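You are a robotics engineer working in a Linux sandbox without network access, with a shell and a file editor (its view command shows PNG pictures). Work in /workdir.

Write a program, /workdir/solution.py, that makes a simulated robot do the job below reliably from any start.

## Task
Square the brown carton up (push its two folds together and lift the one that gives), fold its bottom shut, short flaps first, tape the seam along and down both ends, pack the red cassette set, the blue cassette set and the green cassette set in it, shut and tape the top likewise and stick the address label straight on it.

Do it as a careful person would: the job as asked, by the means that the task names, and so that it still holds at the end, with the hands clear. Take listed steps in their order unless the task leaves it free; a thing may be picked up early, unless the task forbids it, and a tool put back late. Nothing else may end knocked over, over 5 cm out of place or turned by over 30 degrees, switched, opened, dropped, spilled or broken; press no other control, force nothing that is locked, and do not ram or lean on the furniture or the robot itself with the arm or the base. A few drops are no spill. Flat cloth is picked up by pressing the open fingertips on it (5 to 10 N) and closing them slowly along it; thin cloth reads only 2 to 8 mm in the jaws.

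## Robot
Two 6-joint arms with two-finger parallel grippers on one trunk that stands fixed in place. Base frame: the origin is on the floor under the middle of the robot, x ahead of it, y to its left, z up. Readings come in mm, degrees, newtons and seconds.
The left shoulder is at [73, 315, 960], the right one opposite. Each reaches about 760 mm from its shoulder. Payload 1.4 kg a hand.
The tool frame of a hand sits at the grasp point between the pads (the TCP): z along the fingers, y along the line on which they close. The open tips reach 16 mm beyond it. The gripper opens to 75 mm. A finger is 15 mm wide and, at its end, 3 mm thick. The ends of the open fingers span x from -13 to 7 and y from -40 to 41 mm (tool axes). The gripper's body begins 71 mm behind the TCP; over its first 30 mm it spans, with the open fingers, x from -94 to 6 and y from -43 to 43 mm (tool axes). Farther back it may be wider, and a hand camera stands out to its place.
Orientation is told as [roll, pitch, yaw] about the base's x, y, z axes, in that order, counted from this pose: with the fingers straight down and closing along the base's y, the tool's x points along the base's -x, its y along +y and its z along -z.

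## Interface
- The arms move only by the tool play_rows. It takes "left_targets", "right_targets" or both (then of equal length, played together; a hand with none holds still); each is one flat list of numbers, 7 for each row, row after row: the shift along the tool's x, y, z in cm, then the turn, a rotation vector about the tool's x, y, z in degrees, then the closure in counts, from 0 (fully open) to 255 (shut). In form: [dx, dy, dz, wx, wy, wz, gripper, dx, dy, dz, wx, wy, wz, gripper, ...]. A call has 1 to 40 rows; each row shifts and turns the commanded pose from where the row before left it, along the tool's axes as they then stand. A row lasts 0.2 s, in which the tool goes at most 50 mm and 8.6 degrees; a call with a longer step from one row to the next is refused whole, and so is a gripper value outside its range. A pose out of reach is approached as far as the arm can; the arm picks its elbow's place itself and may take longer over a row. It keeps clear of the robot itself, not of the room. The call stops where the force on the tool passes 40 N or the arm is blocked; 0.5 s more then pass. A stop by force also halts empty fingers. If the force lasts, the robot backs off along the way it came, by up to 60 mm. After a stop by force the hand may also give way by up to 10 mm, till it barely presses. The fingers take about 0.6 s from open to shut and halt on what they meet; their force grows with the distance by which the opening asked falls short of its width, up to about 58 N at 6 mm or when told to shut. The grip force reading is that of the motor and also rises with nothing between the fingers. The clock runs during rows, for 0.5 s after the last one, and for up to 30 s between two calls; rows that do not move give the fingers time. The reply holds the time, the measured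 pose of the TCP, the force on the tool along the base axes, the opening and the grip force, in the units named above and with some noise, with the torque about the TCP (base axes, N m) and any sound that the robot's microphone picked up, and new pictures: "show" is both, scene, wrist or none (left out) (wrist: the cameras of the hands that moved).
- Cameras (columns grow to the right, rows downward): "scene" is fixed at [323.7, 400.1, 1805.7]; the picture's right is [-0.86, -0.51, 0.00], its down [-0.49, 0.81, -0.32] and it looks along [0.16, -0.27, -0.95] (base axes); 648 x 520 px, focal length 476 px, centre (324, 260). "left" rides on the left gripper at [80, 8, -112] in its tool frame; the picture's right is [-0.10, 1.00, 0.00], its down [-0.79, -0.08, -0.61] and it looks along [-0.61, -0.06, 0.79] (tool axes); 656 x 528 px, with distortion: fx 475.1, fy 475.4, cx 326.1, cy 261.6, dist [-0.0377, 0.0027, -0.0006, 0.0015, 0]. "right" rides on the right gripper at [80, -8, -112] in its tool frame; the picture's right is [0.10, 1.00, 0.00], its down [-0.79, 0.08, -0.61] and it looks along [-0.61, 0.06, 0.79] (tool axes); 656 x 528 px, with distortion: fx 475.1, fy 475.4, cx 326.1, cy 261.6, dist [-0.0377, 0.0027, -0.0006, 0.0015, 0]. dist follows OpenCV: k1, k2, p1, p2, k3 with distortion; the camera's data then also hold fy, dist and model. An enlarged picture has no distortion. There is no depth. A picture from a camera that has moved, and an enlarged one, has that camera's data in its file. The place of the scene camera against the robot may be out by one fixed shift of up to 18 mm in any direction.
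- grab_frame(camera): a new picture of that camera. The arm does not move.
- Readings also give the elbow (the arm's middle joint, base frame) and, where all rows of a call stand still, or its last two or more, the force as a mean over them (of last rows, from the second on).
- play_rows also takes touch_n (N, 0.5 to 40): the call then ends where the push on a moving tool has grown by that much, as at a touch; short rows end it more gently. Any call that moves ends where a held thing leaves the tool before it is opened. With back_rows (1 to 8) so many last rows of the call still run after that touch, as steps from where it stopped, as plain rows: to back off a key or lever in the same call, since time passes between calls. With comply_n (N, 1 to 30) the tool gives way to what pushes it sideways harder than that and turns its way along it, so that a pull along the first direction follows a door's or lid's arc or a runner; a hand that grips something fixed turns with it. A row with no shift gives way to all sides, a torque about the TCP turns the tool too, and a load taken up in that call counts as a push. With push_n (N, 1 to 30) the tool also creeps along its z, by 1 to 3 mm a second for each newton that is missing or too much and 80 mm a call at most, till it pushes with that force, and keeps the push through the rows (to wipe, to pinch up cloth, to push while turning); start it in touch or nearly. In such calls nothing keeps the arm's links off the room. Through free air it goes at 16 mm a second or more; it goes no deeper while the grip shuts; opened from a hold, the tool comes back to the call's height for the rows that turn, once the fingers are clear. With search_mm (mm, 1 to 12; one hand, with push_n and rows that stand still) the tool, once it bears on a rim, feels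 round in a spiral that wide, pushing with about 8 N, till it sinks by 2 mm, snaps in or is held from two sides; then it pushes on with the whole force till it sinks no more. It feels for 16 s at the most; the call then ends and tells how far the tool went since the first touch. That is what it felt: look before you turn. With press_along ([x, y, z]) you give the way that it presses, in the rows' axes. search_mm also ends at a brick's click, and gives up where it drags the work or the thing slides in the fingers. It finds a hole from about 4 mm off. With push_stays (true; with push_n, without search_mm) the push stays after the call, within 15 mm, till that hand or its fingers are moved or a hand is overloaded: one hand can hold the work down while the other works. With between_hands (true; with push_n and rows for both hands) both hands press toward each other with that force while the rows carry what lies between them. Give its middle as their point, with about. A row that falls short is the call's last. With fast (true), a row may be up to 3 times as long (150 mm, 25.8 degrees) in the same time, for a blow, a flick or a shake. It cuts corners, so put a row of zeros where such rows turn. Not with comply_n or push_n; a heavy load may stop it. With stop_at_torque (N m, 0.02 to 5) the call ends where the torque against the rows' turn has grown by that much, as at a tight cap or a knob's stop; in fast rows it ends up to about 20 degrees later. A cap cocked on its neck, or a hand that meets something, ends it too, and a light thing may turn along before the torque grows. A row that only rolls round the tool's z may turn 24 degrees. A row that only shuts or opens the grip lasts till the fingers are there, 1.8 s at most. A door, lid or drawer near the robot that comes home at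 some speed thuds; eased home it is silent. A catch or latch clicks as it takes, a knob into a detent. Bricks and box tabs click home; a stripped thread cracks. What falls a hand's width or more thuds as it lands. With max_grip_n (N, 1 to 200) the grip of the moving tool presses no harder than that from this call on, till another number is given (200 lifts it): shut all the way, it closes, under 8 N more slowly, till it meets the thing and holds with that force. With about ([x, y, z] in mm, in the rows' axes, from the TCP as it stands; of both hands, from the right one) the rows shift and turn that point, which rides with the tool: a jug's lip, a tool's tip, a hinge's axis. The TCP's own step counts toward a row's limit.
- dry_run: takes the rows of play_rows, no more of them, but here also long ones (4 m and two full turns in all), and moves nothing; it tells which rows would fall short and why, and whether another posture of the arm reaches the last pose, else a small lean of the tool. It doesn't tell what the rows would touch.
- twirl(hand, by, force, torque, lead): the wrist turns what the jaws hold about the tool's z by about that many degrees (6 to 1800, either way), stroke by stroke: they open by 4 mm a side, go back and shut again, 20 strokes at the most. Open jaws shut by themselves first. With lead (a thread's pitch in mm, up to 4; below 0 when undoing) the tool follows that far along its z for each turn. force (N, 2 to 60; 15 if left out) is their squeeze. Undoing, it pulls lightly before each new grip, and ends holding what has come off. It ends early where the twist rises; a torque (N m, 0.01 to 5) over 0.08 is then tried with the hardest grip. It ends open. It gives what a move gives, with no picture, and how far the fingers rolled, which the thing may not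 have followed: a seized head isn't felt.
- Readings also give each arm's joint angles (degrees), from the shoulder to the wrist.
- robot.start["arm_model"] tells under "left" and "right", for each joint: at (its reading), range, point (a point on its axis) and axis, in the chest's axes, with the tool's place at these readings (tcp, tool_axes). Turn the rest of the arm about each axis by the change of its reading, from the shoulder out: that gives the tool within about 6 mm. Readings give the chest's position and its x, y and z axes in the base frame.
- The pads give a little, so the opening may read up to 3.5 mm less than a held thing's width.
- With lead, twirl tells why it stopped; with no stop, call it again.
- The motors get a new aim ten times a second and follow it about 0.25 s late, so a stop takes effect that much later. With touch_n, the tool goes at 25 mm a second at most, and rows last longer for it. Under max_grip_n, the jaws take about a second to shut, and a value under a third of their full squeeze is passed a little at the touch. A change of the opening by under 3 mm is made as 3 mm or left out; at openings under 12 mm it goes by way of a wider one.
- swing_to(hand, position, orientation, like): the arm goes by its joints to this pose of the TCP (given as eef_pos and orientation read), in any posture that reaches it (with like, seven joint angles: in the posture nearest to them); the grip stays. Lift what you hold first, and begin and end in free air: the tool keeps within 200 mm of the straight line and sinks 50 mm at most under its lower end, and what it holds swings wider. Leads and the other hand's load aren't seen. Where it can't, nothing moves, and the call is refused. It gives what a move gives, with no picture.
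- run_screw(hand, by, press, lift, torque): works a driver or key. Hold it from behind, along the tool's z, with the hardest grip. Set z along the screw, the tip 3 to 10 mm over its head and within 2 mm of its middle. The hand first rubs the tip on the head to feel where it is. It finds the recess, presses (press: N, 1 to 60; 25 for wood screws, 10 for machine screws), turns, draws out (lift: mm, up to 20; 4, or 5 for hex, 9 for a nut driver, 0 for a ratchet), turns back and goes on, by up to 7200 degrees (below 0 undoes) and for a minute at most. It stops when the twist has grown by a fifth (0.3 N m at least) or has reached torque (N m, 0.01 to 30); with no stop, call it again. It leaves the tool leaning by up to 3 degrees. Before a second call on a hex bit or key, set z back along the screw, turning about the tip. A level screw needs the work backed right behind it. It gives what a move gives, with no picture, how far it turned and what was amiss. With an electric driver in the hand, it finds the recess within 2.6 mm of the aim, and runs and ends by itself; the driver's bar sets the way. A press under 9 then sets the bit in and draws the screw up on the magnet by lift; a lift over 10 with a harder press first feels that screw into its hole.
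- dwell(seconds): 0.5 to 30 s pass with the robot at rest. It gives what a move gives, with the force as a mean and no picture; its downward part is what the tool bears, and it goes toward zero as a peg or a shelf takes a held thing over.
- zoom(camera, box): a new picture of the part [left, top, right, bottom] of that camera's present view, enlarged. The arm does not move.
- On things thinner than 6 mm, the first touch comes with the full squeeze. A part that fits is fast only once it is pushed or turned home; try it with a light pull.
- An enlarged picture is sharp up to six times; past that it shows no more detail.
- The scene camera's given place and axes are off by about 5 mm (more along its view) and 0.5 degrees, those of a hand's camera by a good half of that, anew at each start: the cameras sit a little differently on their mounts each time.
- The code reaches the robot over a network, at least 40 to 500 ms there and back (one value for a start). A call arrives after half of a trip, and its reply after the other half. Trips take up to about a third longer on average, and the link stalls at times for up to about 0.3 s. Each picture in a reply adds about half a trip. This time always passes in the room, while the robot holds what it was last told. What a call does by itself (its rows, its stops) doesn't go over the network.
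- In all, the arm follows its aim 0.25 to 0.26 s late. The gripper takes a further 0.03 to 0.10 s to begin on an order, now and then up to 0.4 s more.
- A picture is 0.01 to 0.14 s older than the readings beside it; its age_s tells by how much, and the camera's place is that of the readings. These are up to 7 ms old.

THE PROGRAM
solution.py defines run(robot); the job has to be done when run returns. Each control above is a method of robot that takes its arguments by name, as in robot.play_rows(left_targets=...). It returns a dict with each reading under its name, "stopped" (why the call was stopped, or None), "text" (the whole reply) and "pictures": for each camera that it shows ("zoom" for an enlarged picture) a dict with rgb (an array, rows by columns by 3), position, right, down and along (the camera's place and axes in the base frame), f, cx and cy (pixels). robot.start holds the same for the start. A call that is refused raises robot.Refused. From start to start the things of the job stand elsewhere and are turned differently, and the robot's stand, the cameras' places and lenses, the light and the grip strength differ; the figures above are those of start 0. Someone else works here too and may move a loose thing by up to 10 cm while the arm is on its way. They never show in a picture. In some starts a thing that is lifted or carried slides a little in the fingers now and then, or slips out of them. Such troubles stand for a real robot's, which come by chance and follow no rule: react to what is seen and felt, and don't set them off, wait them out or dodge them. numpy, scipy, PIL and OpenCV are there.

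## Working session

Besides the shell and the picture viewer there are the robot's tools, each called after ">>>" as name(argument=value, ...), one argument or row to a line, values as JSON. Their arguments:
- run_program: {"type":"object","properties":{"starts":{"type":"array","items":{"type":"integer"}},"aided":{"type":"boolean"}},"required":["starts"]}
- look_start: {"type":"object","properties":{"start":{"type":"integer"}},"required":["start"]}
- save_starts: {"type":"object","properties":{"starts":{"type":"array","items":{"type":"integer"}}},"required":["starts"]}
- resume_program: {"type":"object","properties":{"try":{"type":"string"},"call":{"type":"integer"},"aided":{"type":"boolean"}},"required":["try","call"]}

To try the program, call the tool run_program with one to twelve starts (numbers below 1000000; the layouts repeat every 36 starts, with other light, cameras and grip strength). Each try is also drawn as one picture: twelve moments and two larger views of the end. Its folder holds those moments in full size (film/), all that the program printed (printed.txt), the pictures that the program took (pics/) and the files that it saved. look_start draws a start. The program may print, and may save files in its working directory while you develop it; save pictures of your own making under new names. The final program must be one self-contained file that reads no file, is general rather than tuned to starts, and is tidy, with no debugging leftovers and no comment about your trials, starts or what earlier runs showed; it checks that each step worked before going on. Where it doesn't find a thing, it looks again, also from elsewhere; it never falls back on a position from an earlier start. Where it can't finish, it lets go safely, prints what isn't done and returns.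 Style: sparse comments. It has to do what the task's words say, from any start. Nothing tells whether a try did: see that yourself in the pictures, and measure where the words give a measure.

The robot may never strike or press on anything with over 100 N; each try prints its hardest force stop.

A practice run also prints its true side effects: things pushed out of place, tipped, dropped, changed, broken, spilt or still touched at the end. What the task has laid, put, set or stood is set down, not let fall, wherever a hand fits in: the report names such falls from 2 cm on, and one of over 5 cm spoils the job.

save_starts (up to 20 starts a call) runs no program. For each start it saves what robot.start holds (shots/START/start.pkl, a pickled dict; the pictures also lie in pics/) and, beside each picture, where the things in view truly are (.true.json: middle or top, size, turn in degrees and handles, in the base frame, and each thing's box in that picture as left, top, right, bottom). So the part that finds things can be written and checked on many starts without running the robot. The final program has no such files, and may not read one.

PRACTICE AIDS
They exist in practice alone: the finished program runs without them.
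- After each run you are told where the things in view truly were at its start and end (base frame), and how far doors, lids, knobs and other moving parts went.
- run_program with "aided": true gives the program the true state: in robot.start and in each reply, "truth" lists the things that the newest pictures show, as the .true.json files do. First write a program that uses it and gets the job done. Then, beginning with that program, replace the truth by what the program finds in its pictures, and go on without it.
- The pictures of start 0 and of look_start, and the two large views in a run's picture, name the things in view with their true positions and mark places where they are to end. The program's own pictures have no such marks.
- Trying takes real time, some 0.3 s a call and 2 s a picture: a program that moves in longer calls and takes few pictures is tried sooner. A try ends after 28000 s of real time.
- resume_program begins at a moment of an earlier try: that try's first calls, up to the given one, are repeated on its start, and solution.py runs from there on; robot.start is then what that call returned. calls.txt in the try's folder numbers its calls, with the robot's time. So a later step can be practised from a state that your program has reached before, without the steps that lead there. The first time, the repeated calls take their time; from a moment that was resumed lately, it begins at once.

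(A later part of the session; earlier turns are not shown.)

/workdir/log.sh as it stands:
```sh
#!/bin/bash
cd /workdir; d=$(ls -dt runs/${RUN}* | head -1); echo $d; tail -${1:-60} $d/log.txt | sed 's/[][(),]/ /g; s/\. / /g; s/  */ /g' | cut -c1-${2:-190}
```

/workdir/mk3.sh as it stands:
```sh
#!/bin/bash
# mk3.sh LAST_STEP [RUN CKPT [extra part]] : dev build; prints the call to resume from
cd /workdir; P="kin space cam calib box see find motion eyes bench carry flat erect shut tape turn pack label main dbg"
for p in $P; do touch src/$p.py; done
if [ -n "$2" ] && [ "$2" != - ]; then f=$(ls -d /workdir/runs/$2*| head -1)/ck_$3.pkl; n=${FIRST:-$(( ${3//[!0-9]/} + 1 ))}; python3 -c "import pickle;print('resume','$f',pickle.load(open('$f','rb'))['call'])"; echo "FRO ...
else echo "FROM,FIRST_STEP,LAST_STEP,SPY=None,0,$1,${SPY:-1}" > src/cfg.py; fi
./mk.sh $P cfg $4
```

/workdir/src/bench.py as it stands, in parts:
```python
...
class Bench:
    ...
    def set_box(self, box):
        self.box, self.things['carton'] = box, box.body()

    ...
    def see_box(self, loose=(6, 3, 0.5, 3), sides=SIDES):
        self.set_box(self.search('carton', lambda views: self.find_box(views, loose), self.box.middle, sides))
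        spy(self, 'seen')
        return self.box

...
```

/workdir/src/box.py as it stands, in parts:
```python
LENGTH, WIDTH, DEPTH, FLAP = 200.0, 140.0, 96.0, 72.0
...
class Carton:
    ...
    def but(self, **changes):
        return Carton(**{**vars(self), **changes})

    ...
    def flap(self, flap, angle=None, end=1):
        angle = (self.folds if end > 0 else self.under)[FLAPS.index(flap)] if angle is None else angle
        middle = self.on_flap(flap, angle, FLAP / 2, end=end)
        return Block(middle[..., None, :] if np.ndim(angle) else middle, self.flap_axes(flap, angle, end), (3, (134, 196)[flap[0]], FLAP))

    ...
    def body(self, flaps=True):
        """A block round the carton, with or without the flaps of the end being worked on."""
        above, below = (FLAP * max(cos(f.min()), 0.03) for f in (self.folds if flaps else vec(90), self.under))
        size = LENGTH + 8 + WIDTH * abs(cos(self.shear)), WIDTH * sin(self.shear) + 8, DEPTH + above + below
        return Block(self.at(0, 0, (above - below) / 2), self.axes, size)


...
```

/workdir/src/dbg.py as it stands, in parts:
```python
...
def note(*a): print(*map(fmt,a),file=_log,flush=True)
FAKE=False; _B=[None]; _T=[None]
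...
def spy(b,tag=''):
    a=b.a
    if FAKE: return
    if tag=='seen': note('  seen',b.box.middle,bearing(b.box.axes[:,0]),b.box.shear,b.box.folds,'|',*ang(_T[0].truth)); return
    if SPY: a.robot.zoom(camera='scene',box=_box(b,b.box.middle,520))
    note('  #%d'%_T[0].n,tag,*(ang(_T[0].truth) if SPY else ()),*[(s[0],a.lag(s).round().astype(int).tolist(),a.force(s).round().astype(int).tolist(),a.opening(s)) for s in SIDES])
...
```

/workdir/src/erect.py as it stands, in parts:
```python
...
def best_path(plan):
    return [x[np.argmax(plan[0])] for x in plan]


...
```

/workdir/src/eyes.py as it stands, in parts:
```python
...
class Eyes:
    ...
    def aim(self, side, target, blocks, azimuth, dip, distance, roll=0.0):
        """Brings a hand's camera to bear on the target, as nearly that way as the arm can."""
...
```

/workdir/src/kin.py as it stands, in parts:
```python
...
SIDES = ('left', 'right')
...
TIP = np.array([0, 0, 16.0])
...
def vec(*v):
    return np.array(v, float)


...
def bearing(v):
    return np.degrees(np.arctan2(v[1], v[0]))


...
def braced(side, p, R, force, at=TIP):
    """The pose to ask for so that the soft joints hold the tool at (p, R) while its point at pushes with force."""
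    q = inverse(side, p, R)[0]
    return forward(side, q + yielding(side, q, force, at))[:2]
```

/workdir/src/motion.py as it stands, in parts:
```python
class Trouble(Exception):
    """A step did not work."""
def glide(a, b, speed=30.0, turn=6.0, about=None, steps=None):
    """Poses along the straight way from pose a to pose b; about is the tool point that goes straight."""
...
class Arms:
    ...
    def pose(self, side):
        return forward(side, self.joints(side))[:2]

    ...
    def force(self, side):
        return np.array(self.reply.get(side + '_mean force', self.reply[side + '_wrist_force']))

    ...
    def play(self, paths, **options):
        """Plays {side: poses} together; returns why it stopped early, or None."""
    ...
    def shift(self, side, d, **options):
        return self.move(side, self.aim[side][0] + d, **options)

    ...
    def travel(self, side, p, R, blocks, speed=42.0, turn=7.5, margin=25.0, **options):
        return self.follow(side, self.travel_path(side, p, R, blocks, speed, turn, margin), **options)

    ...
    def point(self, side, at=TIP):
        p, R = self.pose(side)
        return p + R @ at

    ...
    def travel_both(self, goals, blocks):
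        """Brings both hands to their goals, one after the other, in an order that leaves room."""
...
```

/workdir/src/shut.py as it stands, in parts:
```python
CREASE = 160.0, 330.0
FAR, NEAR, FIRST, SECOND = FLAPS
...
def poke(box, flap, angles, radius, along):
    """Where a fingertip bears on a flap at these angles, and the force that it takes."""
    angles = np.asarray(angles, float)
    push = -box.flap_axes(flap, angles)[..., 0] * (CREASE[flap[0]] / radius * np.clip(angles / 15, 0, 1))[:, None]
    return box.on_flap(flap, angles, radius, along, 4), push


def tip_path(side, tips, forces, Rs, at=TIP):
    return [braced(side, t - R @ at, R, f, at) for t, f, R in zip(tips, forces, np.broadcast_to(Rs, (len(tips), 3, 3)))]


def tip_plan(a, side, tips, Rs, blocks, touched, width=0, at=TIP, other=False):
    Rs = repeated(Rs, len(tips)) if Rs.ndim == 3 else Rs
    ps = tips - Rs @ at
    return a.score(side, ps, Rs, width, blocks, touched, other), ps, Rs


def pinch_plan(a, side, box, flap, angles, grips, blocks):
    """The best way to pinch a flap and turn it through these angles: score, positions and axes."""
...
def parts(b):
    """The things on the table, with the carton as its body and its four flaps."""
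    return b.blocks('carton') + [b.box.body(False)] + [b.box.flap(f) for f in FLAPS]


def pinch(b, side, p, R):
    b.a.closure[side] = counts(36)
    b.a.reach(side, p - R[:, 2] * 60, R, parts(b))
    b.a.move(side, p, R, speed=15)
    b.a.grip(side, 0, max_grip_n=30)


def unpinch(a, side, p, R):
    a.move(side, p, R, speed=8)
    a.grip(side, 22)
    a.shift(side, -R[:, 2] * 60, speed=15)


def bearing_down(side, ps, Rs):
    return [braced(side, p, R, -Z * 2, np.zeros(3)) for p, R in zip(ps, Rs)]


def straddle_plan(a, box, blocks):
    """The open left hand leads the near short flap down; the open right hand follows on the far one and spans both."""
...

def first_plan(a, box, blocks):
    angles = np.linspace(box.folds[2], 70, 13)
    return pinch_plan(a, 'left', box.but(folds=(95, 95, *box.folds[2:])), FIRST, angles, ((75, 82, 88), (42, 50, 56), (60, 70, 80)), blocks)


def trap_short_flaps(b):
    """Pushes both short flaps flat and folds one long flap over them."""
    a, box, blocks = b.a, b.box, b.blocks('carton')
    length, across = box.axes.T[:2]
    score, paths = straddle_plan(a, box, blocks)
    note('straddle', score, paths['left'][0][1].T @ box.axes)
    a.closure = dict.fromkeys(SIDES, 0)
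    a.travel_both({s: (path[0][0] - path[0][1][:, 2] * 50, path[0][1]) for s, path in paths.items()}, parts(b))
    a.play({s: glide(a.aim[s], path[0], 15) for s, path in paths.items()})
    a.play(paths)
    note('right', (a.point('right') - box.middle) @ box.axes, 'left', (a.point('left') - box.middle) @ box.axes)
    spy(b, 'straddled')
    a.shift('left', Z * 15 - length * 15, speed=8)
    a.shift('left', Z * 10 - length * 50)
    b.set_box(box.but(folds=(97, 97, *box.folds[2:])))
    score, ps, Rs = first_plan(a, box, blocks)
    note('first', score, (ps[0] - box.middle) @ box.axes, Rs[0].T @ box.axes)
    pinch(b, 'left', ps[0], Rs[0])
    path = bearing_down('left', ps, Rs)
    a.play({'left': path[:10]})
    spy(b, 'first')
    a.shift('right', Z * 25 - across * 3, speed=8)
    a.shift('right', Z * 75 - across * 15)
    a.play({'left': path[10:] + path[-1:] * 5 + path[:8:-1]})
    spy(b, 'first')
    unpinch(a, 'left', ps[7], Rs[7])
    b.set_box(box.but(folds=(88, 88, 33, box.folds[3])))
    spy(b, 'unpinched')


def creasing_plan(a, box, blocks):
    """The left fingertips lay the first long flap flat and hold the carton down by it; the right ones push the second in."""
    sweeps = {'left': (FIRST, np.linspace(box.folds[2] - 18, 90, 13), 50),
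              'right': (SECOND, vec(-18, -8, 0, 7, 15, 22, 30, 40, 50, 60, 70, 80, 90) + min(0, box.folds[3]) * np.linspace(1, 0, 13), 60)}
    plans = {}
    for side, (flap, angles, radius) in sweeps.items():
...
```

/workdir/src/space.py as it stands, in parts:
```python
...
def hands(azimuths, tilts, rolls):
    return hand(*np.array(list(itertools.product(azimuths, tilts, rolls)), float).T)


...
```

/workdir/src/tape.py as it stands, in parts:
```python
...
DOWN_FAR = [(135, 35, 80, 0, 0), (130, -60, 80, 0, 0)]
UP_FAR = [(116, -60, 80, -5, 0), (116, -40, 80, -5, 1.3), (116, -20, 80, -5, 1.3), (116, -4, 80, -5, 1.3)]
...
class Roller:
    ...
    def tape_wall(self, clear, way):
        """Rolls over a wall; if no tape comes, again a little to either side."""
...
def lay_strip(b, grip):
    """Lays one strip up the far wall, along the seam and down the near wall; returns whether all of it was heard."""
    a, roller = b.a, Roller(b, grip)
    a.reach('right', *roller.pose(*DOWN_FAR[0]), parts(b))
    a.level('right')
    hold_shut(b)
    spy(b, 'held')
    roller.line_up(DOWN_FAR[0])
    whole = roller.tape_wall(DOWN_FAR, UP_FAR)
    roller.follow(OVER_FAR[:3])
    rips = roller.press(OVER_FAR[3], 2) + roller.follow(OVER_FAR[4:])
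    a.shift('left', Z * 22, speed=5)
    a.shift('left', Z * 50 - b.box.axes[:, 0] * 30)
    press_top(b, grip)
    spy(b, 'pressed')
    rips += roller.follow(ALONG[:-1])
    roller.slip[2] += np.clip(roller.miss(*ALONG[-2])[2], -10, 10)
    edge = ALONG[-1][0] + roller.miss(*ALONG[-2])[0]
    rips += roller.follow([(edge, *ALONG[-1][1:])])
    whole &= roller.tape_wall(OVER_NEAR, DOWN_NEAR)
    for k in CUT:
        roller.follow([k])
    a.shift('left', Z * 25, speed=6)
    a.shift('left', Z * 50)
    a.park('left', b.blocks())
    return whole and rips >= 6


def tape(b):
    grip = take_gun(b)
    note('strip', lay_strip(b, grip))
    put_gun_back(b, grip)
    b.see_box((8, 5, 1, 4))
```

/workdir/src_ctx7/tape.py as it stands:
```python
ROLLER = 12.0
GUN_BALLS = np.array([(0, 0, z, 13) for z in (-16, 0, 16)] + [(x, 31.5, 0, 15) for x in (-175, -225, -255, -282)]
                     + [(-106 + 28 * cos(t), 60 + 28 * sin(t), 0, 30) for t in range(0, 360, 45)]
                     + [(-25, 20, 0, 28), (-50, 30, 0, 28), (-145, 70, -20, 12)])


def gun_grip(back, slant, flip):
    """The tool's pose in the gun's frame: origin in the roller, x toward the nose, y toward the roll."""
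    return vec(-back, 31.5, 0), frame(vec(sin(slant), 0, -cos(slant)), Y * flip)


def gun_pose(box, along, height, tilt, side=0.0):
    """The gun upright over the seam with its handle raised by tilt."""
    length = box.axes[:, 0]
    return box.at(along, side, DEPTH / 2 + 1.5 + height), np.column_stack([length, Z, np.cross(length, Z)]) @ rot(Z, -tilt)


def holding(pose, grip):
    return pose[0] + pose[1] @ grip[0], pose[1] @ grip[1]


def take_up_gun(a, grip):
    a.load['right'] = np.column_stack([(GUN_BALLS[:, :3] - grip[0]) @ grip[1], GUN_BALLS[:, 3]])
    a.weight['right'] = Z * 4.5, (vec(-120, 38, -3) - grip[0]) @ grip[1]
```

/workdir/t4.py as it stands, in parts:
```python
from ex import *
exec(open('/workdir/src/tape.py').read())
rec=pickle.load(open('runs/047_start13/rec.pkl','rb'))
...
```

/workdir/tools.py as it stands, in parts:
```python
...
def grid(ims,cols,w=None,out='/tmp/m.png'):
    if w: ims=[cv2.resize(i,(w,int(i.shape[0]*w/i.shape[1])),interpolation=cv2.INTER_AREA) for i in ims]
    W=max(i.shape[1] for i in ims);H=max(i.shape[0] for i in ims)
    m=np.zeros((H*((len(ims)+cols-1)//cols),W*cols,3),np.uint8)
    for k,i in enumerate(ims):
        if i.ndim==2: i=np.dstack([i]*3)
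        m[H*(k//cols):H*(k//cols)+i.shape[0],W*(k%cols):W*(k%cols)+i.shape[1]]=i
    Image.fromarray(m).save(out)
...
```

```bash
cd /workdir && head -26 runs/065_start13/log.txt | cut -c1-220 | tr -d '[](),'"'"
```

```text
>> 6 fold the bottom shut
straddle 9.4 -0.59  0.   -0.81  0.    1.   -0.    0.81 -0.   -0.59
right   7.  -20.8  42.4 left -58.4  -1.7  43.7
  #278 straddled W 87.2 Bb:-1 Lb:103 Rb:100 Ft:1 472.5 -50.  859.  -39.0 90 l -11 10 -17 0 -1 4 74.9 r -9 2 -4 1 -2 3 74.9
first 5.9 -72.5  74.8  97.9 -0.17 -0.06 -0.98 -0.    1.   -0.06  0.98 -0.01 -0.17
  #285 first W 87.1 Bb:50 Fb:-1 Lb:84 Rb:102 Ft:3 472.  -50.5 859.  -40.0 90 l -2 -1 -11 -1 1 4 3.1 r -7 4 -3 1 0 3 74.9
  #289 first W 87.3 Bb:53 Fb:-1 Lb:85 Rb:89 Ft:2 471. -51. 859. -40.0 90 l -2 0 -10 -1 1 1 2.8 r -1 1 2 -1 -1 0 74.9
  #293 unpinched W 87.3 Bb:32 Fb:-1 Lb:80 Rb:88 Ft:2 469.  -48.5 859.  -39.0 90 l 1 -1 0 1 -1 -1 21.7 r -1 1 2 -1 0 -1 74.9
crease 6.4  0.35 -0.61 -0.71  0.25  0.43 -0.87
  #297 pinned W 87.7 Bb:31 Fb:4 Lb:81 Rb:88 Bt:-6 Ft:3 451.5 -73.  859.  -39.0 90 l -20 8 -18 3 5 15 0.3 r 8 6 6 -2 -2 1 0.0
  #299 second W 89.9 Bb:22 Fb:22 Lb:82 Rb:82 Ft:1 459. -68. 860. -39.0 91 l -30 -1 -16 6 10 19 0.3 r 21 25 20 -7 -11 4 0.0
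  #301 second W 89.9 Bb:23 Fb:24 Lb:82 Rb:82 Bt:14 Ft:-4 470. -54. 858. -39.0 91 l -40 -13 -13 7 14 18 0.3 r 22 27 16 -8 -12 12 0.0
STOP 448.2 stopped in row 5 right hand: the force on the tool passed its limit at 62 N the readings are from after the stop; the commanded pose is now the measured one
  #303 second W 89.9 Bb:24 Fb:9 Lb:82 Rb:82 Bt:9 Ft:-6 475.  -48.5 858.5 -39.0 90 l 0 0 0 1 1 1 0.7 r 0 0 0 -4 -3 10 0.0
resync left  0.7 -2.2  2.7 -2.9  1.8  1.2
resync right  0.2  0.4 -1.7  1.9  0.7 -0.3
  seen 410.  -28.4 859.  -40.2 89.0 82.2 86.1 20.2 55.  | W 89.9 Bb:24 Fb:9 Lb:82 Rb:83 Bt:6 Ft:-5 420. -24. 859. -40.0 90
== checkpoint 6 call 327 t 488.9 cpu 10.8
>> 7 tape the bottom
gun  524.  -459.   -99.7  526.6 -461.4  -99. 
hold 15.0 -0.82  0.   -0.57 -0.    1.   -0.    0.57 -0.   -0.82
  #343 held W 91.4 Bb:26 Fb:8 Lb:92 Rb:80 Bt:3 401.  -47.5 859.  -37.0 90 l -20 -2 -18 -4 4 21 47.2 r 0 0 0 0 0 -3 22.0
seam -3.5 36.5 0.7
roller -26.0 0.1
  #347 130 -60 80 0 0 roller 131 0 -56 true 131 44 -53 dtilt 0.6 Bb:26 Fb:8 Lb:92 Rb:80 Bt:3 401.  -47.5 859.  -37.0 F  0. -1. -4. -7.  1. 23. 22.0
      slip 0. 0. 0. miss -1.4 -0.2 -4.3 
```

```bash
cd /workdir && tail -14 runs/063_start13/log.txt | cut -c1-220 | tr -d '[](),'"'"; grep -n "def shut" -A52 runs/063_start13/solution.py | tail -26; sed -n 1,94p src/shut_old.py | grep -n "def \|SECOND"
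```

```text
Traceback most recent call last:
  File "solution.py" line 1952 in run
    note>>iname; stepb; savebi
                       ~~~~^^^
  File "solution.py" line 1783 in shut
    b.see_box6 4 1 6
    ~~~~~~~~~^^^^^^^^^^^^^^
  File "solution.py" line 1169 in see_box
    self.set_boxself.searchcarton lambda views: self.find_boxviews loose self.box.middle sides
                 ~~~~~~~~~~~^^^^^^^^^^^^^^^^^^^^^^^^^^^^^^^^^^^^^^^^^^^^^^^^^^^^^^^^^^^^^^^^^^^^^^^^^^^^^
  File "solution.py" line 1153 in search
    raise Troublefthe {name} is not to be seen
<run_path>.Trouble: the carton is not to be seen

1762-    a.shift('right', Z * 75 - across * 15)
1763-    a.play({'left': path[10:] + path[-1:] * 5 + path[:9:-1]})
1764-    spy(b, 'first')
1765-    b.set_box(box.but(folds=(90, 90, 55, box.folds[3])))
1766-    angles = vec(-18, -8, 0, 7, 15, 22, 30, 40, 50, 60, 70, 80, 92) + min(0, box.folds[3]) * np.linspace(1, 0, 13)
1767-    tips, forces = poke(box, SECOND, angles, 60, -62)
1768-    leans = hands(bearing(across) + vec(0, 15, 30), (30, 42), (0,))
1769-    score, _, axes = best_path(tip_plan(a, 'right', tips, leans, blocks, [box.flap(SECOND, angles), box.body(False)], other=True))
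1770-    note('second', score, axes[0].T @ box.axes)
1771-    pushing = tip_path('right', tips, forces, axes)
1772-    a.closure['right'] = 255
1773-    a.travel('right', *pushing[0], parts(b))
1774-    a.play({'right': pushing[:9], 'left': [braced('left', ps[10], Rs[10], -Z * 2 - f * (1, 1, 0), np.zeros(3)) for f in forces[:9]]})
1775-    spy(b, 'second')
1776-    a.move('left', *path[10])
1777-    unpinch(a, 'left', ps[6], Rs[6])
1778-    a.play({'right': pushing[9:] + pushing[-1:] * 3})
1779-    spy(b, 'second')
1780-    a.play({'right': list(zip(tips - axes @ TIP, axes))[:5:-1]})
1781-    a.shift('right', Z * 40 - across * 20)
1782-    b.set_box(box.but(folds=(86, 86, 34, 47)))
1783-    b.see_box((6, 4, 1, 6))
1784-
1785-
1786-ROLLER = vec(141, -51.5, 0)
1787-GUN_BALLS = np.array([(0, 0, z, 13) for z in (-16, 0, 16)] + [(x, 31.5, 0, 15) for x in (-175, -225, -255, -282)]
4:def fold_tips(box, flap, angles, radius, along):
11:def tip_path(side, tips, forces, Rs, at=TIP):
15:def tip_plan(a, side, tips, Rs, blocks, touched, width=0, at=TIP, other=False):
21:def best_of(plan, tag=''):
27:def shut_flaps(a, box, blocks):
71:def pinch_fold(a, side, box, flap, alongs, leans, far, blocks, others, then=None):
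```

```bash
cd /workdir && grep -n "#2[6-9]\|#3" runs/063_start13/log.txt | tail -8 | cut -c1-220 | tr -d '[](),'"'"; sed -n 27,94p src/shut_old.py | cut -c1-200
```

```text
16:  #277 ready W 90.7 Bb:-1 Ft:2 472. -52. 859. -40.0 90 l 2 -2 2 -1 0 0 74.9 r 1 1 -1 0 0 1 74.9
17:  #279 short W 88.1 Bb:-1 Lb:34 Rb:31 Ft:1 473.5 -52.  859.  -39.0 90 l 6 -5 5 -4 4 2 74.9 r -19 9 -4 4 -3 0 74.9
18:  #281 short W 87.2 Bb:-1 Lb:103 Rb:62 471.5 -49.5 859.  -39.0 90 l -11 9 -17 0 0 5 74.9 r -12 2 -4 0 -2 2 74.9
20:  #283 straddled W 87.3 Bb:-1 Lb:104 Rb:101 471.  -49.5 859.  -39.0 90 l -11 9 -15 1 -1 4 74.9 r -9 1 -4 3 0 4 74.9
22:  #290 first W 87.1 Bb:47 Fb:-1 Lb:84 Rb:102 Ft:2 470.5 -50.  859.  -40.0 90 l -2 0 -11 -3 4 4 3.1 r -7 2 -3 0 -3 1 74.9
23:  #294 first W 87.3 Bb:55 Fb:-1 Lb:85 Rb:89 Ft:2 470. -50. 859. -40.0 90 l -2 -1 -10 1 -1 2 2.8 r 0 0 1 -1 -1 0 74.9
25:  #297 second W 88.9 Bb:55 Fb:47 Lb:87 Rb:88 Bt:2 Ft:1 473.  -49.5 859.  -40.0 90 l -5 -9 -10 2 5 2 2.8 r 9 5 0 -3 -4 6 0.0
26:  #303 second W 89.8 Bb:29 Fb:23 Lb:84 Rb:84 Bt:2 Ft:-1 506.5 -18.5 859.  -49.0 90 l -1 0 -1 1 0 -1 22.0 r 1 0 -1 0 0 1 0.0
def shut_flaps(a, box, blocks):
    near, far, first, second = (0, -1), (0, 1), (1, 1), (1, -1)
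    length, across = box.axes[:, 0], box.axes[:, 1]
    upright = [box.flap(f) for f in LONG]
    lead = vec(25, 30, 35, 40, 45, 50, 55, 60, 65, 70, 80, 90, 100, 100, 100, 100)
    trail = vec(25, 30, 35, 40, 45, 48, 51, 54, 56, 58, 60, 62, 65, 76, 87, 97)
    finger = vec(0, -39, 16)
    spread = rot(length, np.interp(trail, (0, 97), (35, 17))) @ frame(-Z, -length)
    lt, lf = fold_tips(box, near, lead, 42, 28)
    rt, rf = fold_tips(box, far, trail, 62, -25)
    plans = {'left': tip_plan(a, 'left', lt, POKES, blocks + upright, [box.flap(near, lead), box.body()]),
             'right': tip_plan(a, 'right', rt, spread[None], blocks + upright, [], 75, finger)}
    print('right', plans['right'][0], spread[-1, :, 2])
    R = best_pair(a, plans, {'left': 0, 'right': 75}, 200)['left'][1][0]
    print(R[:, 2], R[:, 0])
    a.closure = {'left': 255, 'right': 0}
    paths = {'left': tip_path('left', lt, lf, R), 'right': tip_path('right', rt, rf, spread, finger)}
    a.travel_both({s: p[0] for s, p in paths.items()}, blocks + [box.body()] + upright + [box.flap(f, 48) for f in SHORT])
    for part in (slice(0, 7), slice(7, 13), slice(13, 16)):
        a.play({s: p[part] for s, p in paths.items()}, show='scene'); st(a, 'short')
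    print('right tip', (a.point('right') - box.middle) @ box.axes)
    a.play({'left': glide(a.aim['left'], (lt[-1] + Z * 25 - length * 10 - R @ TIP, R), 8)}, show='scene'); st(a, 'released')

    angles = vec(-18, -8, 0, 10, 20, 30, 40, 50, 60)
    lt, lf = fold_tips(box, first, np.r_[angles, 70, 80, 92], 55, 30)
    R = best_of(tip_plan(a, 'left', lt[:9], POKES, blocks + [box.flap(second)], [box.flap(first, angles), box.body()], other=True), 'L1')
    path = tip_path('left', lt, lf, R)
    a.travel('left', *path[0], blocks + upright + [box.body()])
    for part in (slice(0, 5), slice(5, 9)):
        a.play({'left': path[part]}, show='scene'); st(a, 'L1')
    a.shift('right', Z * 25 - across * 3, speed=8)
    a.shift('right', Z * 75 - across * 15, show='scene'); st(a, 'right off')
    a.play({'left': path[9:]}, show='scene'); st(a, 'L1')

    angles = vec(-18, -8, 0, 10, 20, 30, 40, 50, 60, 70, 80, 92)
    rt, rf = fold_tips(box, second, angles, 50, 10)
    R = best_of(tip_plan(a, 'right', rt, POKES, blocks, [box.flap(second, angles), box.body()], other=True), 'L2')
    path = tip_path('right', rt, rf, R)
    a.closure['right'] = 255
    a.travel('right', *path[0], blocks + [box.flap(second), box.body()])
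    for part in (slice(0, 7), slice(7, 12)):
        a.play({'right': path[part]}, show='scene'); st(a, 'L2')


def pinch_fold(a, side, box, flap, alongs, leans, far, blocks, others, then=None):
    """Pinches an upright flap and turns it in about its crease."""
    angles = np.linspace(0, far, 11)
    grips = list(itertools.product(alongs, (42, 50), leans, (90, -90)))
    ps = np.array([box.on_flap(flap, angles, radius, along) for along, radius, _, _ in grips])
    Rs = np.array([box.flap_axes(flap, angles) @ rot(X, 180 - lean) @ rot(Z, roll) for _, _, lean, roll in grips])
    near = ps[:, :1] - np.outer((0, 30, 60), (1, 1, 1)) * Rs[:, :1, :, 2]
    score = np.minimum(a.score(side, ps[:, ::2], Rs[:, ::2], 6, blocks + others, [box.body()]),
                       a.score(side, near, np.repeat(Rs[:, :1], 3, 1), 40, blocks + others + [box.body()]))
    best = np.argmax(score)
    print('pinch', side, flap, grips[best], score[best], (score > 6).sum())
    ps, Rs = ps[best], Rs[best]
    a.grip(side, 40)
    a.travel(side, near[best, -1], Rs[0], blocks + others + [box.body(), box.flap(flap)])
    a.move(side, ps[0], speed=15)
    a.grip(side, 0, max_grip_n=30, show='scene'); st(a, 'pinch')
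    path = [braced(side, p, R, -Z * 2, np.zeros(3)) for p, R in zip(ps, Rs)]
    for part in (slice(0, 4), slice(4, 11)):
        a.play({side: path[part]}, show='scene'); st(a, 'fold'); print('   T', a.reply[side + '_wrist_torque'])
    if then:
        then()
    a.play({side: list(zip(ps[9:5:-1], Rs[9:5:-1]))})
    a.grip(side, 25)
    a.shift(side, -Rs[6][:, 2] * 60, speed=15, show='scene'); st(a, 'out')
```

```bash
cd /workdir && python3 - <<'EOF'
from tools import *
def nth(run):
    return sorted(glob.glob(f'runs/{run}*/pics/*_zoom.png'),key=lambda f:int(os.path.basename(f).split('_')[0]))
ims=[]
for f in [nth('064')[2],nth('064')[3],nth('065')[4],nth('065')[6]]:
    im=(255*(np.array(Image.open(f).convert('RGB'))/255.)**.6).astype(np.uint8)[90:430,130:520]; im=cv2.resize(im,None,fx=2,fy=2,interpolation=cv2.INTER_CUBIC); cv2.putText(im,f[5:8]+' '+os.path.basename(f)[:-4],(4,22),0,.8,(255,255,0),2); ims.append(im)
grid(ims,2,700)
EOF
sed -n '/^29[0-3]/p' runs/064_start13/calls.txt | cut -c1-300
```

```text
290 425.9 s play_rows
291 429.6 s play_rows
292 429.7 s zoom
293 431.4 s play_rows
```

View /tmp/m.png

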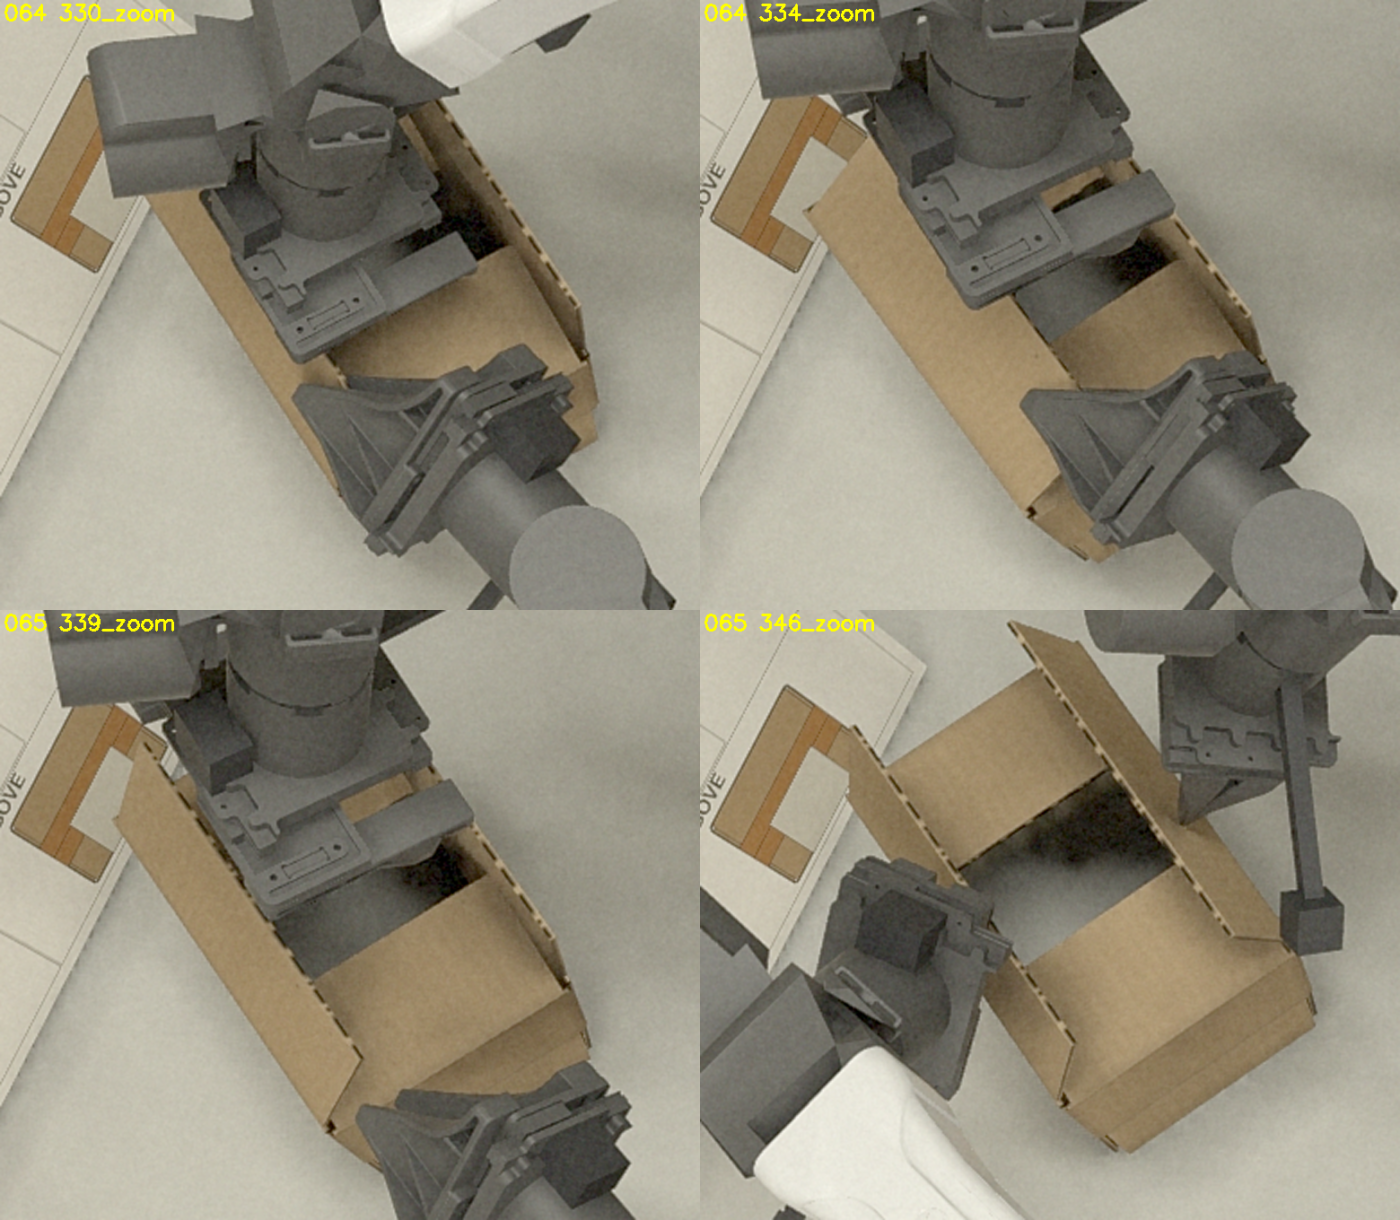

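```bash
cd /workdir && cp src/shut.py src/shut_ctx10.py && python3 - <<'EOF'
s=open('/workdir/src/shut.py').read()
i=s.index('def first_plan'); 
s=s[:i]+'''def first_plan(a, box, blocks):
    angles = np.linspace(box.folds[2], 76, 13)
    return pinch_plan(a, 'left', box.but(folds=(95, 95, *box.folds[2:])), FIRST, angles, ((75, 82, 88), (42, 50, 56), (60, 70, 80)), blocks)


def shut(b):
    """Pushes both short flaps flat, traps them under one long flap and folds the other in."""
    a, box, blocks = b.a, b.box, b.blocks('carton')
    length, across = box.axes.T[:2]
    score, paths = straddle_plan(a, box, blocks)
    note('straddle', score, paths['left'][0][1].T @ box.axes)
    a.closure = dict.fromkeys(SIDES, 0)
    a.travel_both({s: (path[0][0] - path[0][1][:, 2] * 50, path[0][1]) for s, path in paths.items()}, parts(b))
    a.play({s: glide(a.aim[s], path[0], 15) for s, path in paths.items()})
    a.play(paths)
    for _ in range(4):
        off = (a.point('right') - box.middle) @ length + 1
        note('right', (a.point('right') - box.middle) @ box.axes, 'left', (a.point('left') - box.middle) @ box.axes)
        if abs(off) < 2:
            break
        a.shift('right', -length * off, speed=4)
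    spy(b, 'straddled')
    a.shift('left', Z * 15 - length * 15, speed=8)
    a.shift('left', Z * 10 - length * 50)
    spy(b, 'left off')
    b.set_box(box.but(folds=(97, 97, *box.folds[2:])))
    score, ps, Rs = first_plan(a, box, blocks)
    note('first', score, (ps[0] - box.middle) @ box.axes, Rs[0].T @ box.axes)
    pinch(b, 'left', ps[0], Rs[0])
    path = bearing_down('left', ps, Rs)
    a.play({'left': path[:9]})
    spy(b, 'first')
    a.shift('right', Z * 25 - across * 3, speed=8)
    a.shift('right', Z * 75 - across * 15)
    a.play({'left': path[9:] + path[-1:] * 35})
    spy(b, 'first')
    a.play({'left': path[:8:-1]})
    b.set_box(box.but(folds=(90, 90, 55, box.folds[3])))
    angles = vec(-18, -8, 0, 7, 15, 22, 30, 40, 50, 58, 66, 73, 80) + min(0, box.folds[3]) * np.linspace(1, 0, 13)
    tips, forces = poke(box, SECOND, angles, 60, -62)
    leans = hands(bearing(across) + vec(0, 15, 30), (30, 42), (0,))
    score, _, axes = best_path(tip_plan(a, 'right', tips, leans, blocks, [box.flap(SECOND, angles), box.body(False)], other=True))
    note('second', score, axes[0].T @ box.axes)
    pushing = tip_path('right', tips, forces, axes)
    a.closure['right'] = 255
    a.travel('right', *pushing[0], parts(b))
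    holding_back = [braced('left', ps[9], Rs[9], -Z * 2 - f * (1, 1, 0), np.zeros(3)) for f in forces]
    start = a.pose('left')[0]
    for i, j in ((0, 4), (4, 7), (7, 9), (9, 10), (10, 11), (11, 12), (12, 13)):
        a.play({'right': pushing[i:j], 'left': holding_back[i:j]})
        spy(b, 'second %d' % angles[j - 1])
        note('     left moved', (a.pose('left')[0] - start) @ box.axes, 'right off', (a.point('right') - tips[j - 1]) @ box.axes, 'F', a.force('right') @ box.axes, a.force('left') @ box.axes)
    a.play({'right': pushing[-1:] * 35})
    spy(b, 'second')
    a.play({'right': list(zip(tips - axes @ TIP, axes))[:3:-1], 'left': path[9:6:-1]})
    unpinch(a, 'left', ps[6], Rs[6])
    a.shift('right', Z * 40 - across * 20)
    b.set_box(box.but(folds=(85, 85, 40, 42)))
    b.see_box((8, 5, 1, 8))
'''
open('/workdir/src/shut.py','w').write(s)
EOF
./mk3.sh 6 063 5 && OMP_NUM_THREADS=1 python3 fake.py 13 | grep -v "slip\|moved" | tail -8
```

```text
resume /workdir/runs/063_start13/ck_5.pkl 273
>> 6 fold the bottom shut
straddle 9.4 [[-0.59  0.   -0.81] [ 0.    1.   -0.  ] [ 0.81 -0.   -0.59]]
right [ -0.4 -27.5  36. ] left [-74.6   3.   25.1]
first 2.8 [-85.5  74.8  97.9] [[-0.34 -0.05 -0.94] [-0.    1.   -0.06] [ 0.94 -0.02 -0.34]]
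second 15.0 [[ 0.37 -0.64 -0.67] [-0.87 -0.5   0.  ] [-0.33  0.58 -0.74]]

13 ok 1s cpu 453s sim 0 !!
```

>>> resume_program(
  try="063_start13",
  call=273,
  aided=true,
)

```text
start 13: the program ran to its end; ended at 466 s after 49 calls; force stops 0; side effects: none; picture: runs/066_start13/film.png
truly, at the start (base frame, mm): brown carton middle [487.0, 71.0, 742.0], turned -88.0 degrees; cassette set middle [334.0, 405.0, 776.0], turned -81.0 degrees; brown carton inside top [444.0, 70.0, 813.0], turned -88.0 degrees; cassette set middle [346.0, 212.0, 776.0], turned 174.0 degrees; cassette set middle [508.0, 344.0, 776.0], turned -116.0 degrees; address label middle [305.0, -424.0, 815.0], turned -71.0 degrees; brown carton back bottom flap middle [408.0, -72.0, 751.0], turned to 0.0 degrees (shut 90.0, open 0.0); brown carton front bottom flap middle [403.0, 68.0, 742.0], turned to 0.0 degrees (shut 90.0, open 0.0); brown carton left bottom flap middle [406.0, 98.0, 748.0], turned to 0.0 degrees (shut 90.0, open 0.0); brown carton back wall middle [492.0, -68.0, 751.0], turned to 178.0 degrees (shut 90.0, open 0.0); brown carton left wall middle [485.0, 102.0, 748.0], turned to 2.0 degrees (shut 90.0, open 0.0); brown carton back top flap middle [576.0, -65.0, 751.0], turned to 0.0 degrees (shut 90.0, open 0.0); brown carton front top flap middle [570.0, 75.0, 742.0], turned to 0.0 degrees (shut 90.0, open 0.0); brown carton left top flap middle [565.0, 105.0, 748.0], turned to 0.0 degrees (shut 90.0, open 0.0); label feeder middle [330.0, -416.0, 777.0], turned -71.0 degrees
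truly, at the end (base frame, mm): brown carton middle [427.0, -104.0, 859.0], turned -41.0 degrees; cassette set middle [334.0, 405.0, 776.0], turned -81.0 degrees; brown carton inside top [474.0, -50.0, 901.0], turned -41.0 degrees; cassette set middle [352.0, 530.0, 776.0], turned -180.0 degrees; cassette set middle [479.0, 456.0, 776.0], turned -90.0 degrees; address label middle [305.0, -424.0, 815.0], turned -71.0 degrees; brown carton front bottom flap middle [438.0, -91.0, 938.0], turned to 29.5 degrees (shut 90.0, open 0.0); brown carton left bottom flap middle [424.0, -7.0, 906.0], turned to 85.2 degrees (shut 90.0, open 0.0); brown carton left wall middle [397.0, 17.0, 859.0], turned to 89.7 degrees (shut 90.0, open 0.0); brown carton back bottom flap middle [507.0, -13.0, 935.0], turned to 38.3 degrees (shut 90.0, open 0.0); brown carton right bottom flap middle [524.0, -94.0, 906.0], turned to 85.7 degrees (shut 90.0, open 0.0); brown carton back wall middle [521.0, 4.0, 859.0], turned to 90.3 degrees (shut 90.0, open 0.0); brown carton left top flap middle [397.0, 17.0, 779.0], turned to -0.1 degrees (shut 90.0, open 0.0); brown carton right wall middle [551.0, -117.0, 859.0], turned to 89.7 degrees (shut 90.0, open 0.0); brown carton front top flap middle [427.0, -104.0, 775.0], turned to 0.4 degrees (shut 90.0, open 0.0); brown carton back top flap middle [521.0, 4.0, 775.0], turned to 0.3 degrees (shut 90.0, open 0.0)
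truly, parts that move: brown carton back bottom flap turns from 90 (shut) to 0 (open) degrees: 0 at the start, -2.9 to 75.3 on the way, 38.3 at the end; brown carton front bottom flap turns from 90 (shut) to 0 (open) degrees: 0 at the start, 0 to 51.7 on the way, 29.5 at the end; brown carton left bottom flap turns from 90 (shut) to 0 (open) degrees: 0 at the start, 0 to 105.2 on the way, 85.2 at the end; brown carton back wall turns from 90 (shut) to 0 (open) degrees: 178 at the start, 89 to 178 on the way, 90.3 at the end; brown carton left wall turns from 90 (shut) to 0 (open) degrees: 2 at the start, 2 to 91 on the way, 89.7 at the end; brown carton back top flap turns from 90 (shut) to 0 (open) degrees: 0 at the start, 0 to 13.2 on the way, 0.3 at the end; brown carton front top flap turns from 90 (shut) to 0 (open) degrees: 0 at the start, -11.5 to 1.7 on the way, 0.4 at the end; brown carton left top flap turns from 90 (shut) to 0 (open) degrees: 0 at the start, -0.1 to 0 on the way, -0.1 at the end
```

```bash
cd /workdir && RUN=066 ./log.sh 40 200
```

```text
runs/066_start13
>> 6 fold the bottom shut
straddle 9.4 -0.59 0 -0.81 0 1 -0 0.81 -0 -0.59 
right 7.7 -21.3 42.5 left -58.8 -1.2 43.5 
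right -3.1 -21.4 40 left -59.1 -1.2 43.1 
right -2.4 -22 39.8 left -59.2 -1.3 42.6 
 #280 straddled W 87.3 Bb:-1 Lb:105 Rb:102 472.5 -50.5 859 -39.0 90 l -10 9 -16 1 0 4 74.9 r -6 1 -1 0 -1 2 74.9 
 #283 left off W 87.3 Bb:-1 Lb:103 Rb:102 472.5 -50.5 859 -39.0 90 l 1 -1 -1 1 -2 0 74.9 r -6 1 -1 0 0 4 74.9 
first 2.8 -85.5 74.8 97.9 -0.34 -0.05 -0.94 -0 1 -0.06 0.94 -0.02 -0.34 
 #288 first W 87.8 Bb:48 Lb:102 Rb:102 Ft:2 471 -49 859 -39.0 90 l -2 -1 -8 1 -1 3 2.8 r -5 0 -2 0 -1 3 74.9 
 #292 first W 87.4 Bb:75 Lb:88 Rb:89 Ft:2 471 -50.5 859 -40.0 90 l -2 -1 -10 1 1 4 2.8 r -1 1 -2 -1 0 -1 74.9 
second 15.0 0.37 -0.64 -0.67 -0.87 -0.5 0 -0.33 0.58 -0.74 
 #296 second 6 W 87.6 Bb:58 Fb:6 Lb:86 Rb:89 Ft:2 471.5 -49 859.5 -39.0 91 l -4 -6 -8 2 1 2 2.8 r 7 6 4 -4 -3 0 0.0 
 left moved 0.44 -0.4 -0.33 right off 0.5 -1.2 -0.2 F -1.1 -4.7 0.1 0.9 1.9 2 
 #298 second 29 W 88.2 Bb:57 Fb:23 Lb:86 Rb:88 Bt:2 Ft:2 473 -47 859.5 -39.0 90 l -5 -13 -8 4 3 1 2.8 r 18 11 9 -6 -5 2 0.0 
 left moved -0.48 -0.53 -0.1 right off -1.4 -7.9 -4.1 F -0.9 -7.4 2.4 1.2 4.9 0.6 
 #300 second 49 W 88.8 Bb:57 Fb:45 Lb:87 Rb:88 Bt:3 Ft:1 474 -47 859 -39.0 90 l -5 -10 -8 2 5 2 2.8 r 13 7 3 -6 -7 6 0.0 
 left moved -0.19 0.65 -0.51 right off -1 -8.7 -3.6 F 0.5 -9 6 -1.5 5.3 2.3 
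 #302 second 57 W 89.4 Bb:58 Fb:48 Lb:87 Rb:88 Bt:4 Ft:-1 476 -44 859 -38.0 90 l -5 -12 -8 4 7 1 2.8 r 10 6 -2 -6 -9 13 0.0 
 left moved -1.5 3 -0.7 right off -0.3 -9.2 -0.1 F 1.5 -11 12.7 -1.6 7.7 0.7 
 #304 second 65 W 89.9 Bb:58 Fb:50 Lb:87 Rb:87 Bt:7 Ft:-4 478.5 -40.5 859 -38.0 90 l -6 -14 -7 4 9 -1 2.8 r 7 4 -9 -6 -11 21 0.0 
 left moved -2.8 7.1 -0.8 right off -0.2 -8.7 4.6 F 2.6 -12.1 21.2 -2.9 9.5 -0.8 
 #306 second 72 W 90.2 Bb:58 Fb:50 Lb:88 Rb:87 Bt:10 Ft:-7 480 -37.5 858.5 -38.0 90 l -7 -15 -7 5 9 0 2.8 r 5 2 -12 -6 -12 25 0.0 
 left moved -3.3 10 -1.4 right off -0.7 -8.6 6.2 F 3.2 -13.2 24.6 -1.7 10.3 0.5 
 #308 second 80 W 90.9 Bb:59 Fb:51 Lb:88 Rb:88 Bt:13 Ft:-11 483 -32 857.5 -38.0 90 l -8 -18 -6 5 11 -1 2.8 r 1 -3 -17 -6 -13 27 0.0 
 left moved -5.8 14 -2.2 right off -1.2 -5.4 10.6 F 3.4 -13.8 27.3 -3.4 12 -0.7 
 #310 second W 91.0 Bb:59 Fb:52 Lb:88 Rb:88 Bt:13 Ft:-12 483 -32 857.5 -38.0 90 l -8 -19 -5 5 11 0 2.8 r 1 -3 -17 -7 -13 28 0.0 
 seen 464.9 -55.1 859 -41.7 88.6 84.4 87.4 38.7 30.8 | W 89.7 Bb:38 Fb:30 Lb:85 Rb:86 474 -50 859 -41.0 90 
== checkpoint 6 call 322 t 465.8 cpu 2.5
```

```bash
cd /workdir && python3 - <<'EOF'
s=open('/workdir/src/shut.py').read()
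s=s.replace("CREASE = 160.0, 330.0","CREASE = 160.0, 390.0")
s=s.replace("""    a.play({'left': path[:8:-1]})
    b.set_box(box.but(folds=(90, 90, 55, box.folds[3])))
    angles = vec(-18, -8, 0, 7, 15, 22, 30, 40, 50, 58, 66, 73, 80)""","""    a.play({'left': path[:5:-1]})
    b.set_box(box.but(folds=(90, 90, 38, box.folds[3])))
    angles = vec(-18, -8, 0, 7, 15, 22, 30, 40, 50, 60, 69, 78, 86)""")
s=s.replace("braced('left', ps[9], Rs[9], -Z * 2 - f * (1, 1, 0)","braced('left', ps[6], Rs[6], -Z * 2 - f * (0.85, 0.85, 0)")
s=s.replace("((0, 4), (4, 7), (7, 9), (9, 10), (10, 11), (11, 12), (12, 13))","((0, 7), (7, 9), (9, 11), (11, 13))")
s=s.replace("""    a.play({'right': pushing[-1:] * 35})
    spy(b, 'second')
    a.play({'right': list(zip(tips - axes @ TIP, axes))[:3:-1], 'left': path[9:6:-1]})
""","""    a.play({'right': pushing[-1:] * 15})
    spy(b, 'second')
    a.play({'right': list(zip(tips - axes @ TIP, axes))[:3:-1], 'left': path[6:7]})
""")
s=s.replace("""    b.set_box(box.but(folds=(85, 85, 40, 42)))
    b.see_box((8, 5, 1, 8))
""","""    b.set_box(box.but(folds=(85, 85, 39, 44)))
    if min(b.see_box((8, 5, 1, 8)).folds[2:]) < 28:
        raise Trouble('the long flaps do not stay folded')
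""")
open('/workdir/src/shut.py','w').write(s)
s=open('/workdir/src/tape.py').read()
s=s.replace("""    spy(b, 'held')
""","""    spy(b, 'held')
    note('tips', (a.point('left') - b.box.middle) @ b.box.axes)
    if a.point('left')[2] > b.box.middle[2] + DEPTH / 2 + 12 and not FAKE:
        raise Trouble('the flaps do not lie flat')
""")
s=s.replace("""    whole = roller.tape_wall(DOWN_FAR, UP_FAR)
""","""    whole = roller.tape_wall(DOWN_FAR, UP_FAR)
    if not whole: raise Trouble('far wall')
""")
open('/workdir/src/tape.py','w').write(s)
EOF
./mk3.sh 7 063 5 && OMP_NUM_THREADS=1 python3 fake.py 13 | grep -v "slip\|moved" | tail -3
```

```text
resume /workdir/runs/063_start13/ck_5.pkl 273
strip True

13 ok 2s cpu 540s sim 0 !!
```

>>> resume_program(
  try="063_start13",
  call=273,
  aided=true,
)

```text
start 13: the program ran to its end; ended at 515 s after 80 calls; force stops 0; side effects: none; picture: runs/067_start13/film.png
truly, at the start (base frame, mm): brown carton middle [487.0, 71.0, 742.0], turned -88.0 degrees; cassette set middle [334.0, 405.0, 776.0], turned -81.0 degrees; brown carton inside top [444.0, 70.0, 813.0], turned -88.0 degrees; cassette set middle [346.0, 212.0, 776.0], turned 174.0 degrees; cassette set middle [508.0, 344.0, 776.0], turned -116.0 degrees; address label middle [305.0, -424.0, 815.0], turned -71.0 degrees; brown carton back bottom flap middle [408.0, -72.0, 751.0], turned to 0.0 degrees (shut 90.0, open 0.0); brown carton front bottom flap middle [403.0, 68.0, 742.0], turned to 0.0 degrees (shut 90.0, open 0.0); brown carton left bottom flap middle [406.0, 98.0, 748.0], turned to 0.0 degrees (shut 90.0, open 0.0); brown carton back wall middle [492.0, -68.0, 751.0], turned to 178.0 degrees (shut 90.0, open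 0.0); brown carton left wall middle [485.0, 102.0, 748.0], turned to 2.0 degrees (shut 90.0, open 0.0); brown carton back top flap middle [576.0, -65.0, 751.0], turned to 0.0 degrees (shut 90.0, open 0.0); brown carton front top flap middle [570.0, 75.0, 742.0], turned to 0.0 degrees (shut 90.0, open 0.0); brown carton left top flap middle [565.0, 105.0, 748.0], turned to 0.0 degrees (shut 90.0, open 0.0); label feeder middle [330.0, -416.0, 777.0], turned -71.0 degrees
truly, at the end (base frame, mm): brown carton middle [416.0, -87.0, 859.0], turned -47.0 degrees; cassette set middle [334.0, 405.0, 776.0], turned -81.0 degrees; brown carton inside top [468.0, -38.0, 901.0], turned -47.0 degrees; cassette set middle [352.0, 530.0, 776.0], turned -180.0 degrees; cassette set middle [479.0, 456.0, 776.0], turned -90.0 degrees; address label middle [305.0, -424.0, 815.0], turned -71.0 degrees; label feeder middle [330.0, -416.0, 777.0], turned -71.0 degrees; brown carton front bottom flap middle [416.0, -86.0, 943.0], turned to 1.5 degrees (shut 90.0, open 0.0); brown carton left bottom flap middle [423.0, 8.0, 907.0], turned to 83.7 degrees (shut 90.0, open 0.0); brown carton left wall middle [400.0, 35.0, 859.0], turned to 88.1 degrees (shut 90.0, open 0.0); brown carton back bottom flap middle [507.0, -8.0, 934.0], turned to 40.9 degrees (shut 90.0, open 0.0); brown carton right bottom flap middle [516.0, -87.0, 905.0], turned to 87.8 degrees (shut 90.0, open 0.0); brown carton front top flap middle [415.0, -87.0, 775.0], turned to -0.8 degrees (shut 90.0, open 0.0); brown carton back wall middle [524.0, 8.0, 859.0], turned to 91.9 degrees (shut 90.0, open 0.0); brown carton right wall middle [539.0, -114.0, 859.0], turned to 88.1 degrees (shut 90.0, open 0.0); brown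 carton left top flap middle [400.0, 35.0, 779.0], turned to -0.1 degrees (shut 90.0, open 0.0)
truly, parts that move: brown carton back bottom flap turns from 90 (shut) to 0 (open) degrees: 0 at the start, -2.8 to 75.8 on the way, 40.9 at the end; brown carton front bottom flap turns from 90 (shut) to 0 (open) degrees: 0 at the start, 0 to 12.3 on the way, 1.5 at the end; brown carton left bottom flap turns from 90 (shut) to 0 (open) degrees: 0 at the start, 0 to 103.8 on the way, 83.7 at the end; brown carton back wall turns from 90 (shut) to 0 (open) degrees: 178 at the start, 89.3 to 178 on the way, 91.9 at the end; brown carton left wall turns from 90 (shut) to 0 (open) degrees: 2 at the start, 2 to 90.7 on the way, 88.1 at the end; brown carton back top flap turns from 90 (shut) to 0 (open) degrees: 0 at the start, 0 to 3.7 on the way, 1.4 at the end; brown carton front top flap turns from 90 (shut) to 0 (open) degrees: 0 at the start, -6.6 to 1.7 on the way, -0.8 at the end; brown carton left top flap turns from 90 (shut) to 0 (open) degrees: 0 at the start, -0.1 to 0 on the way, -0.1 at the end
```

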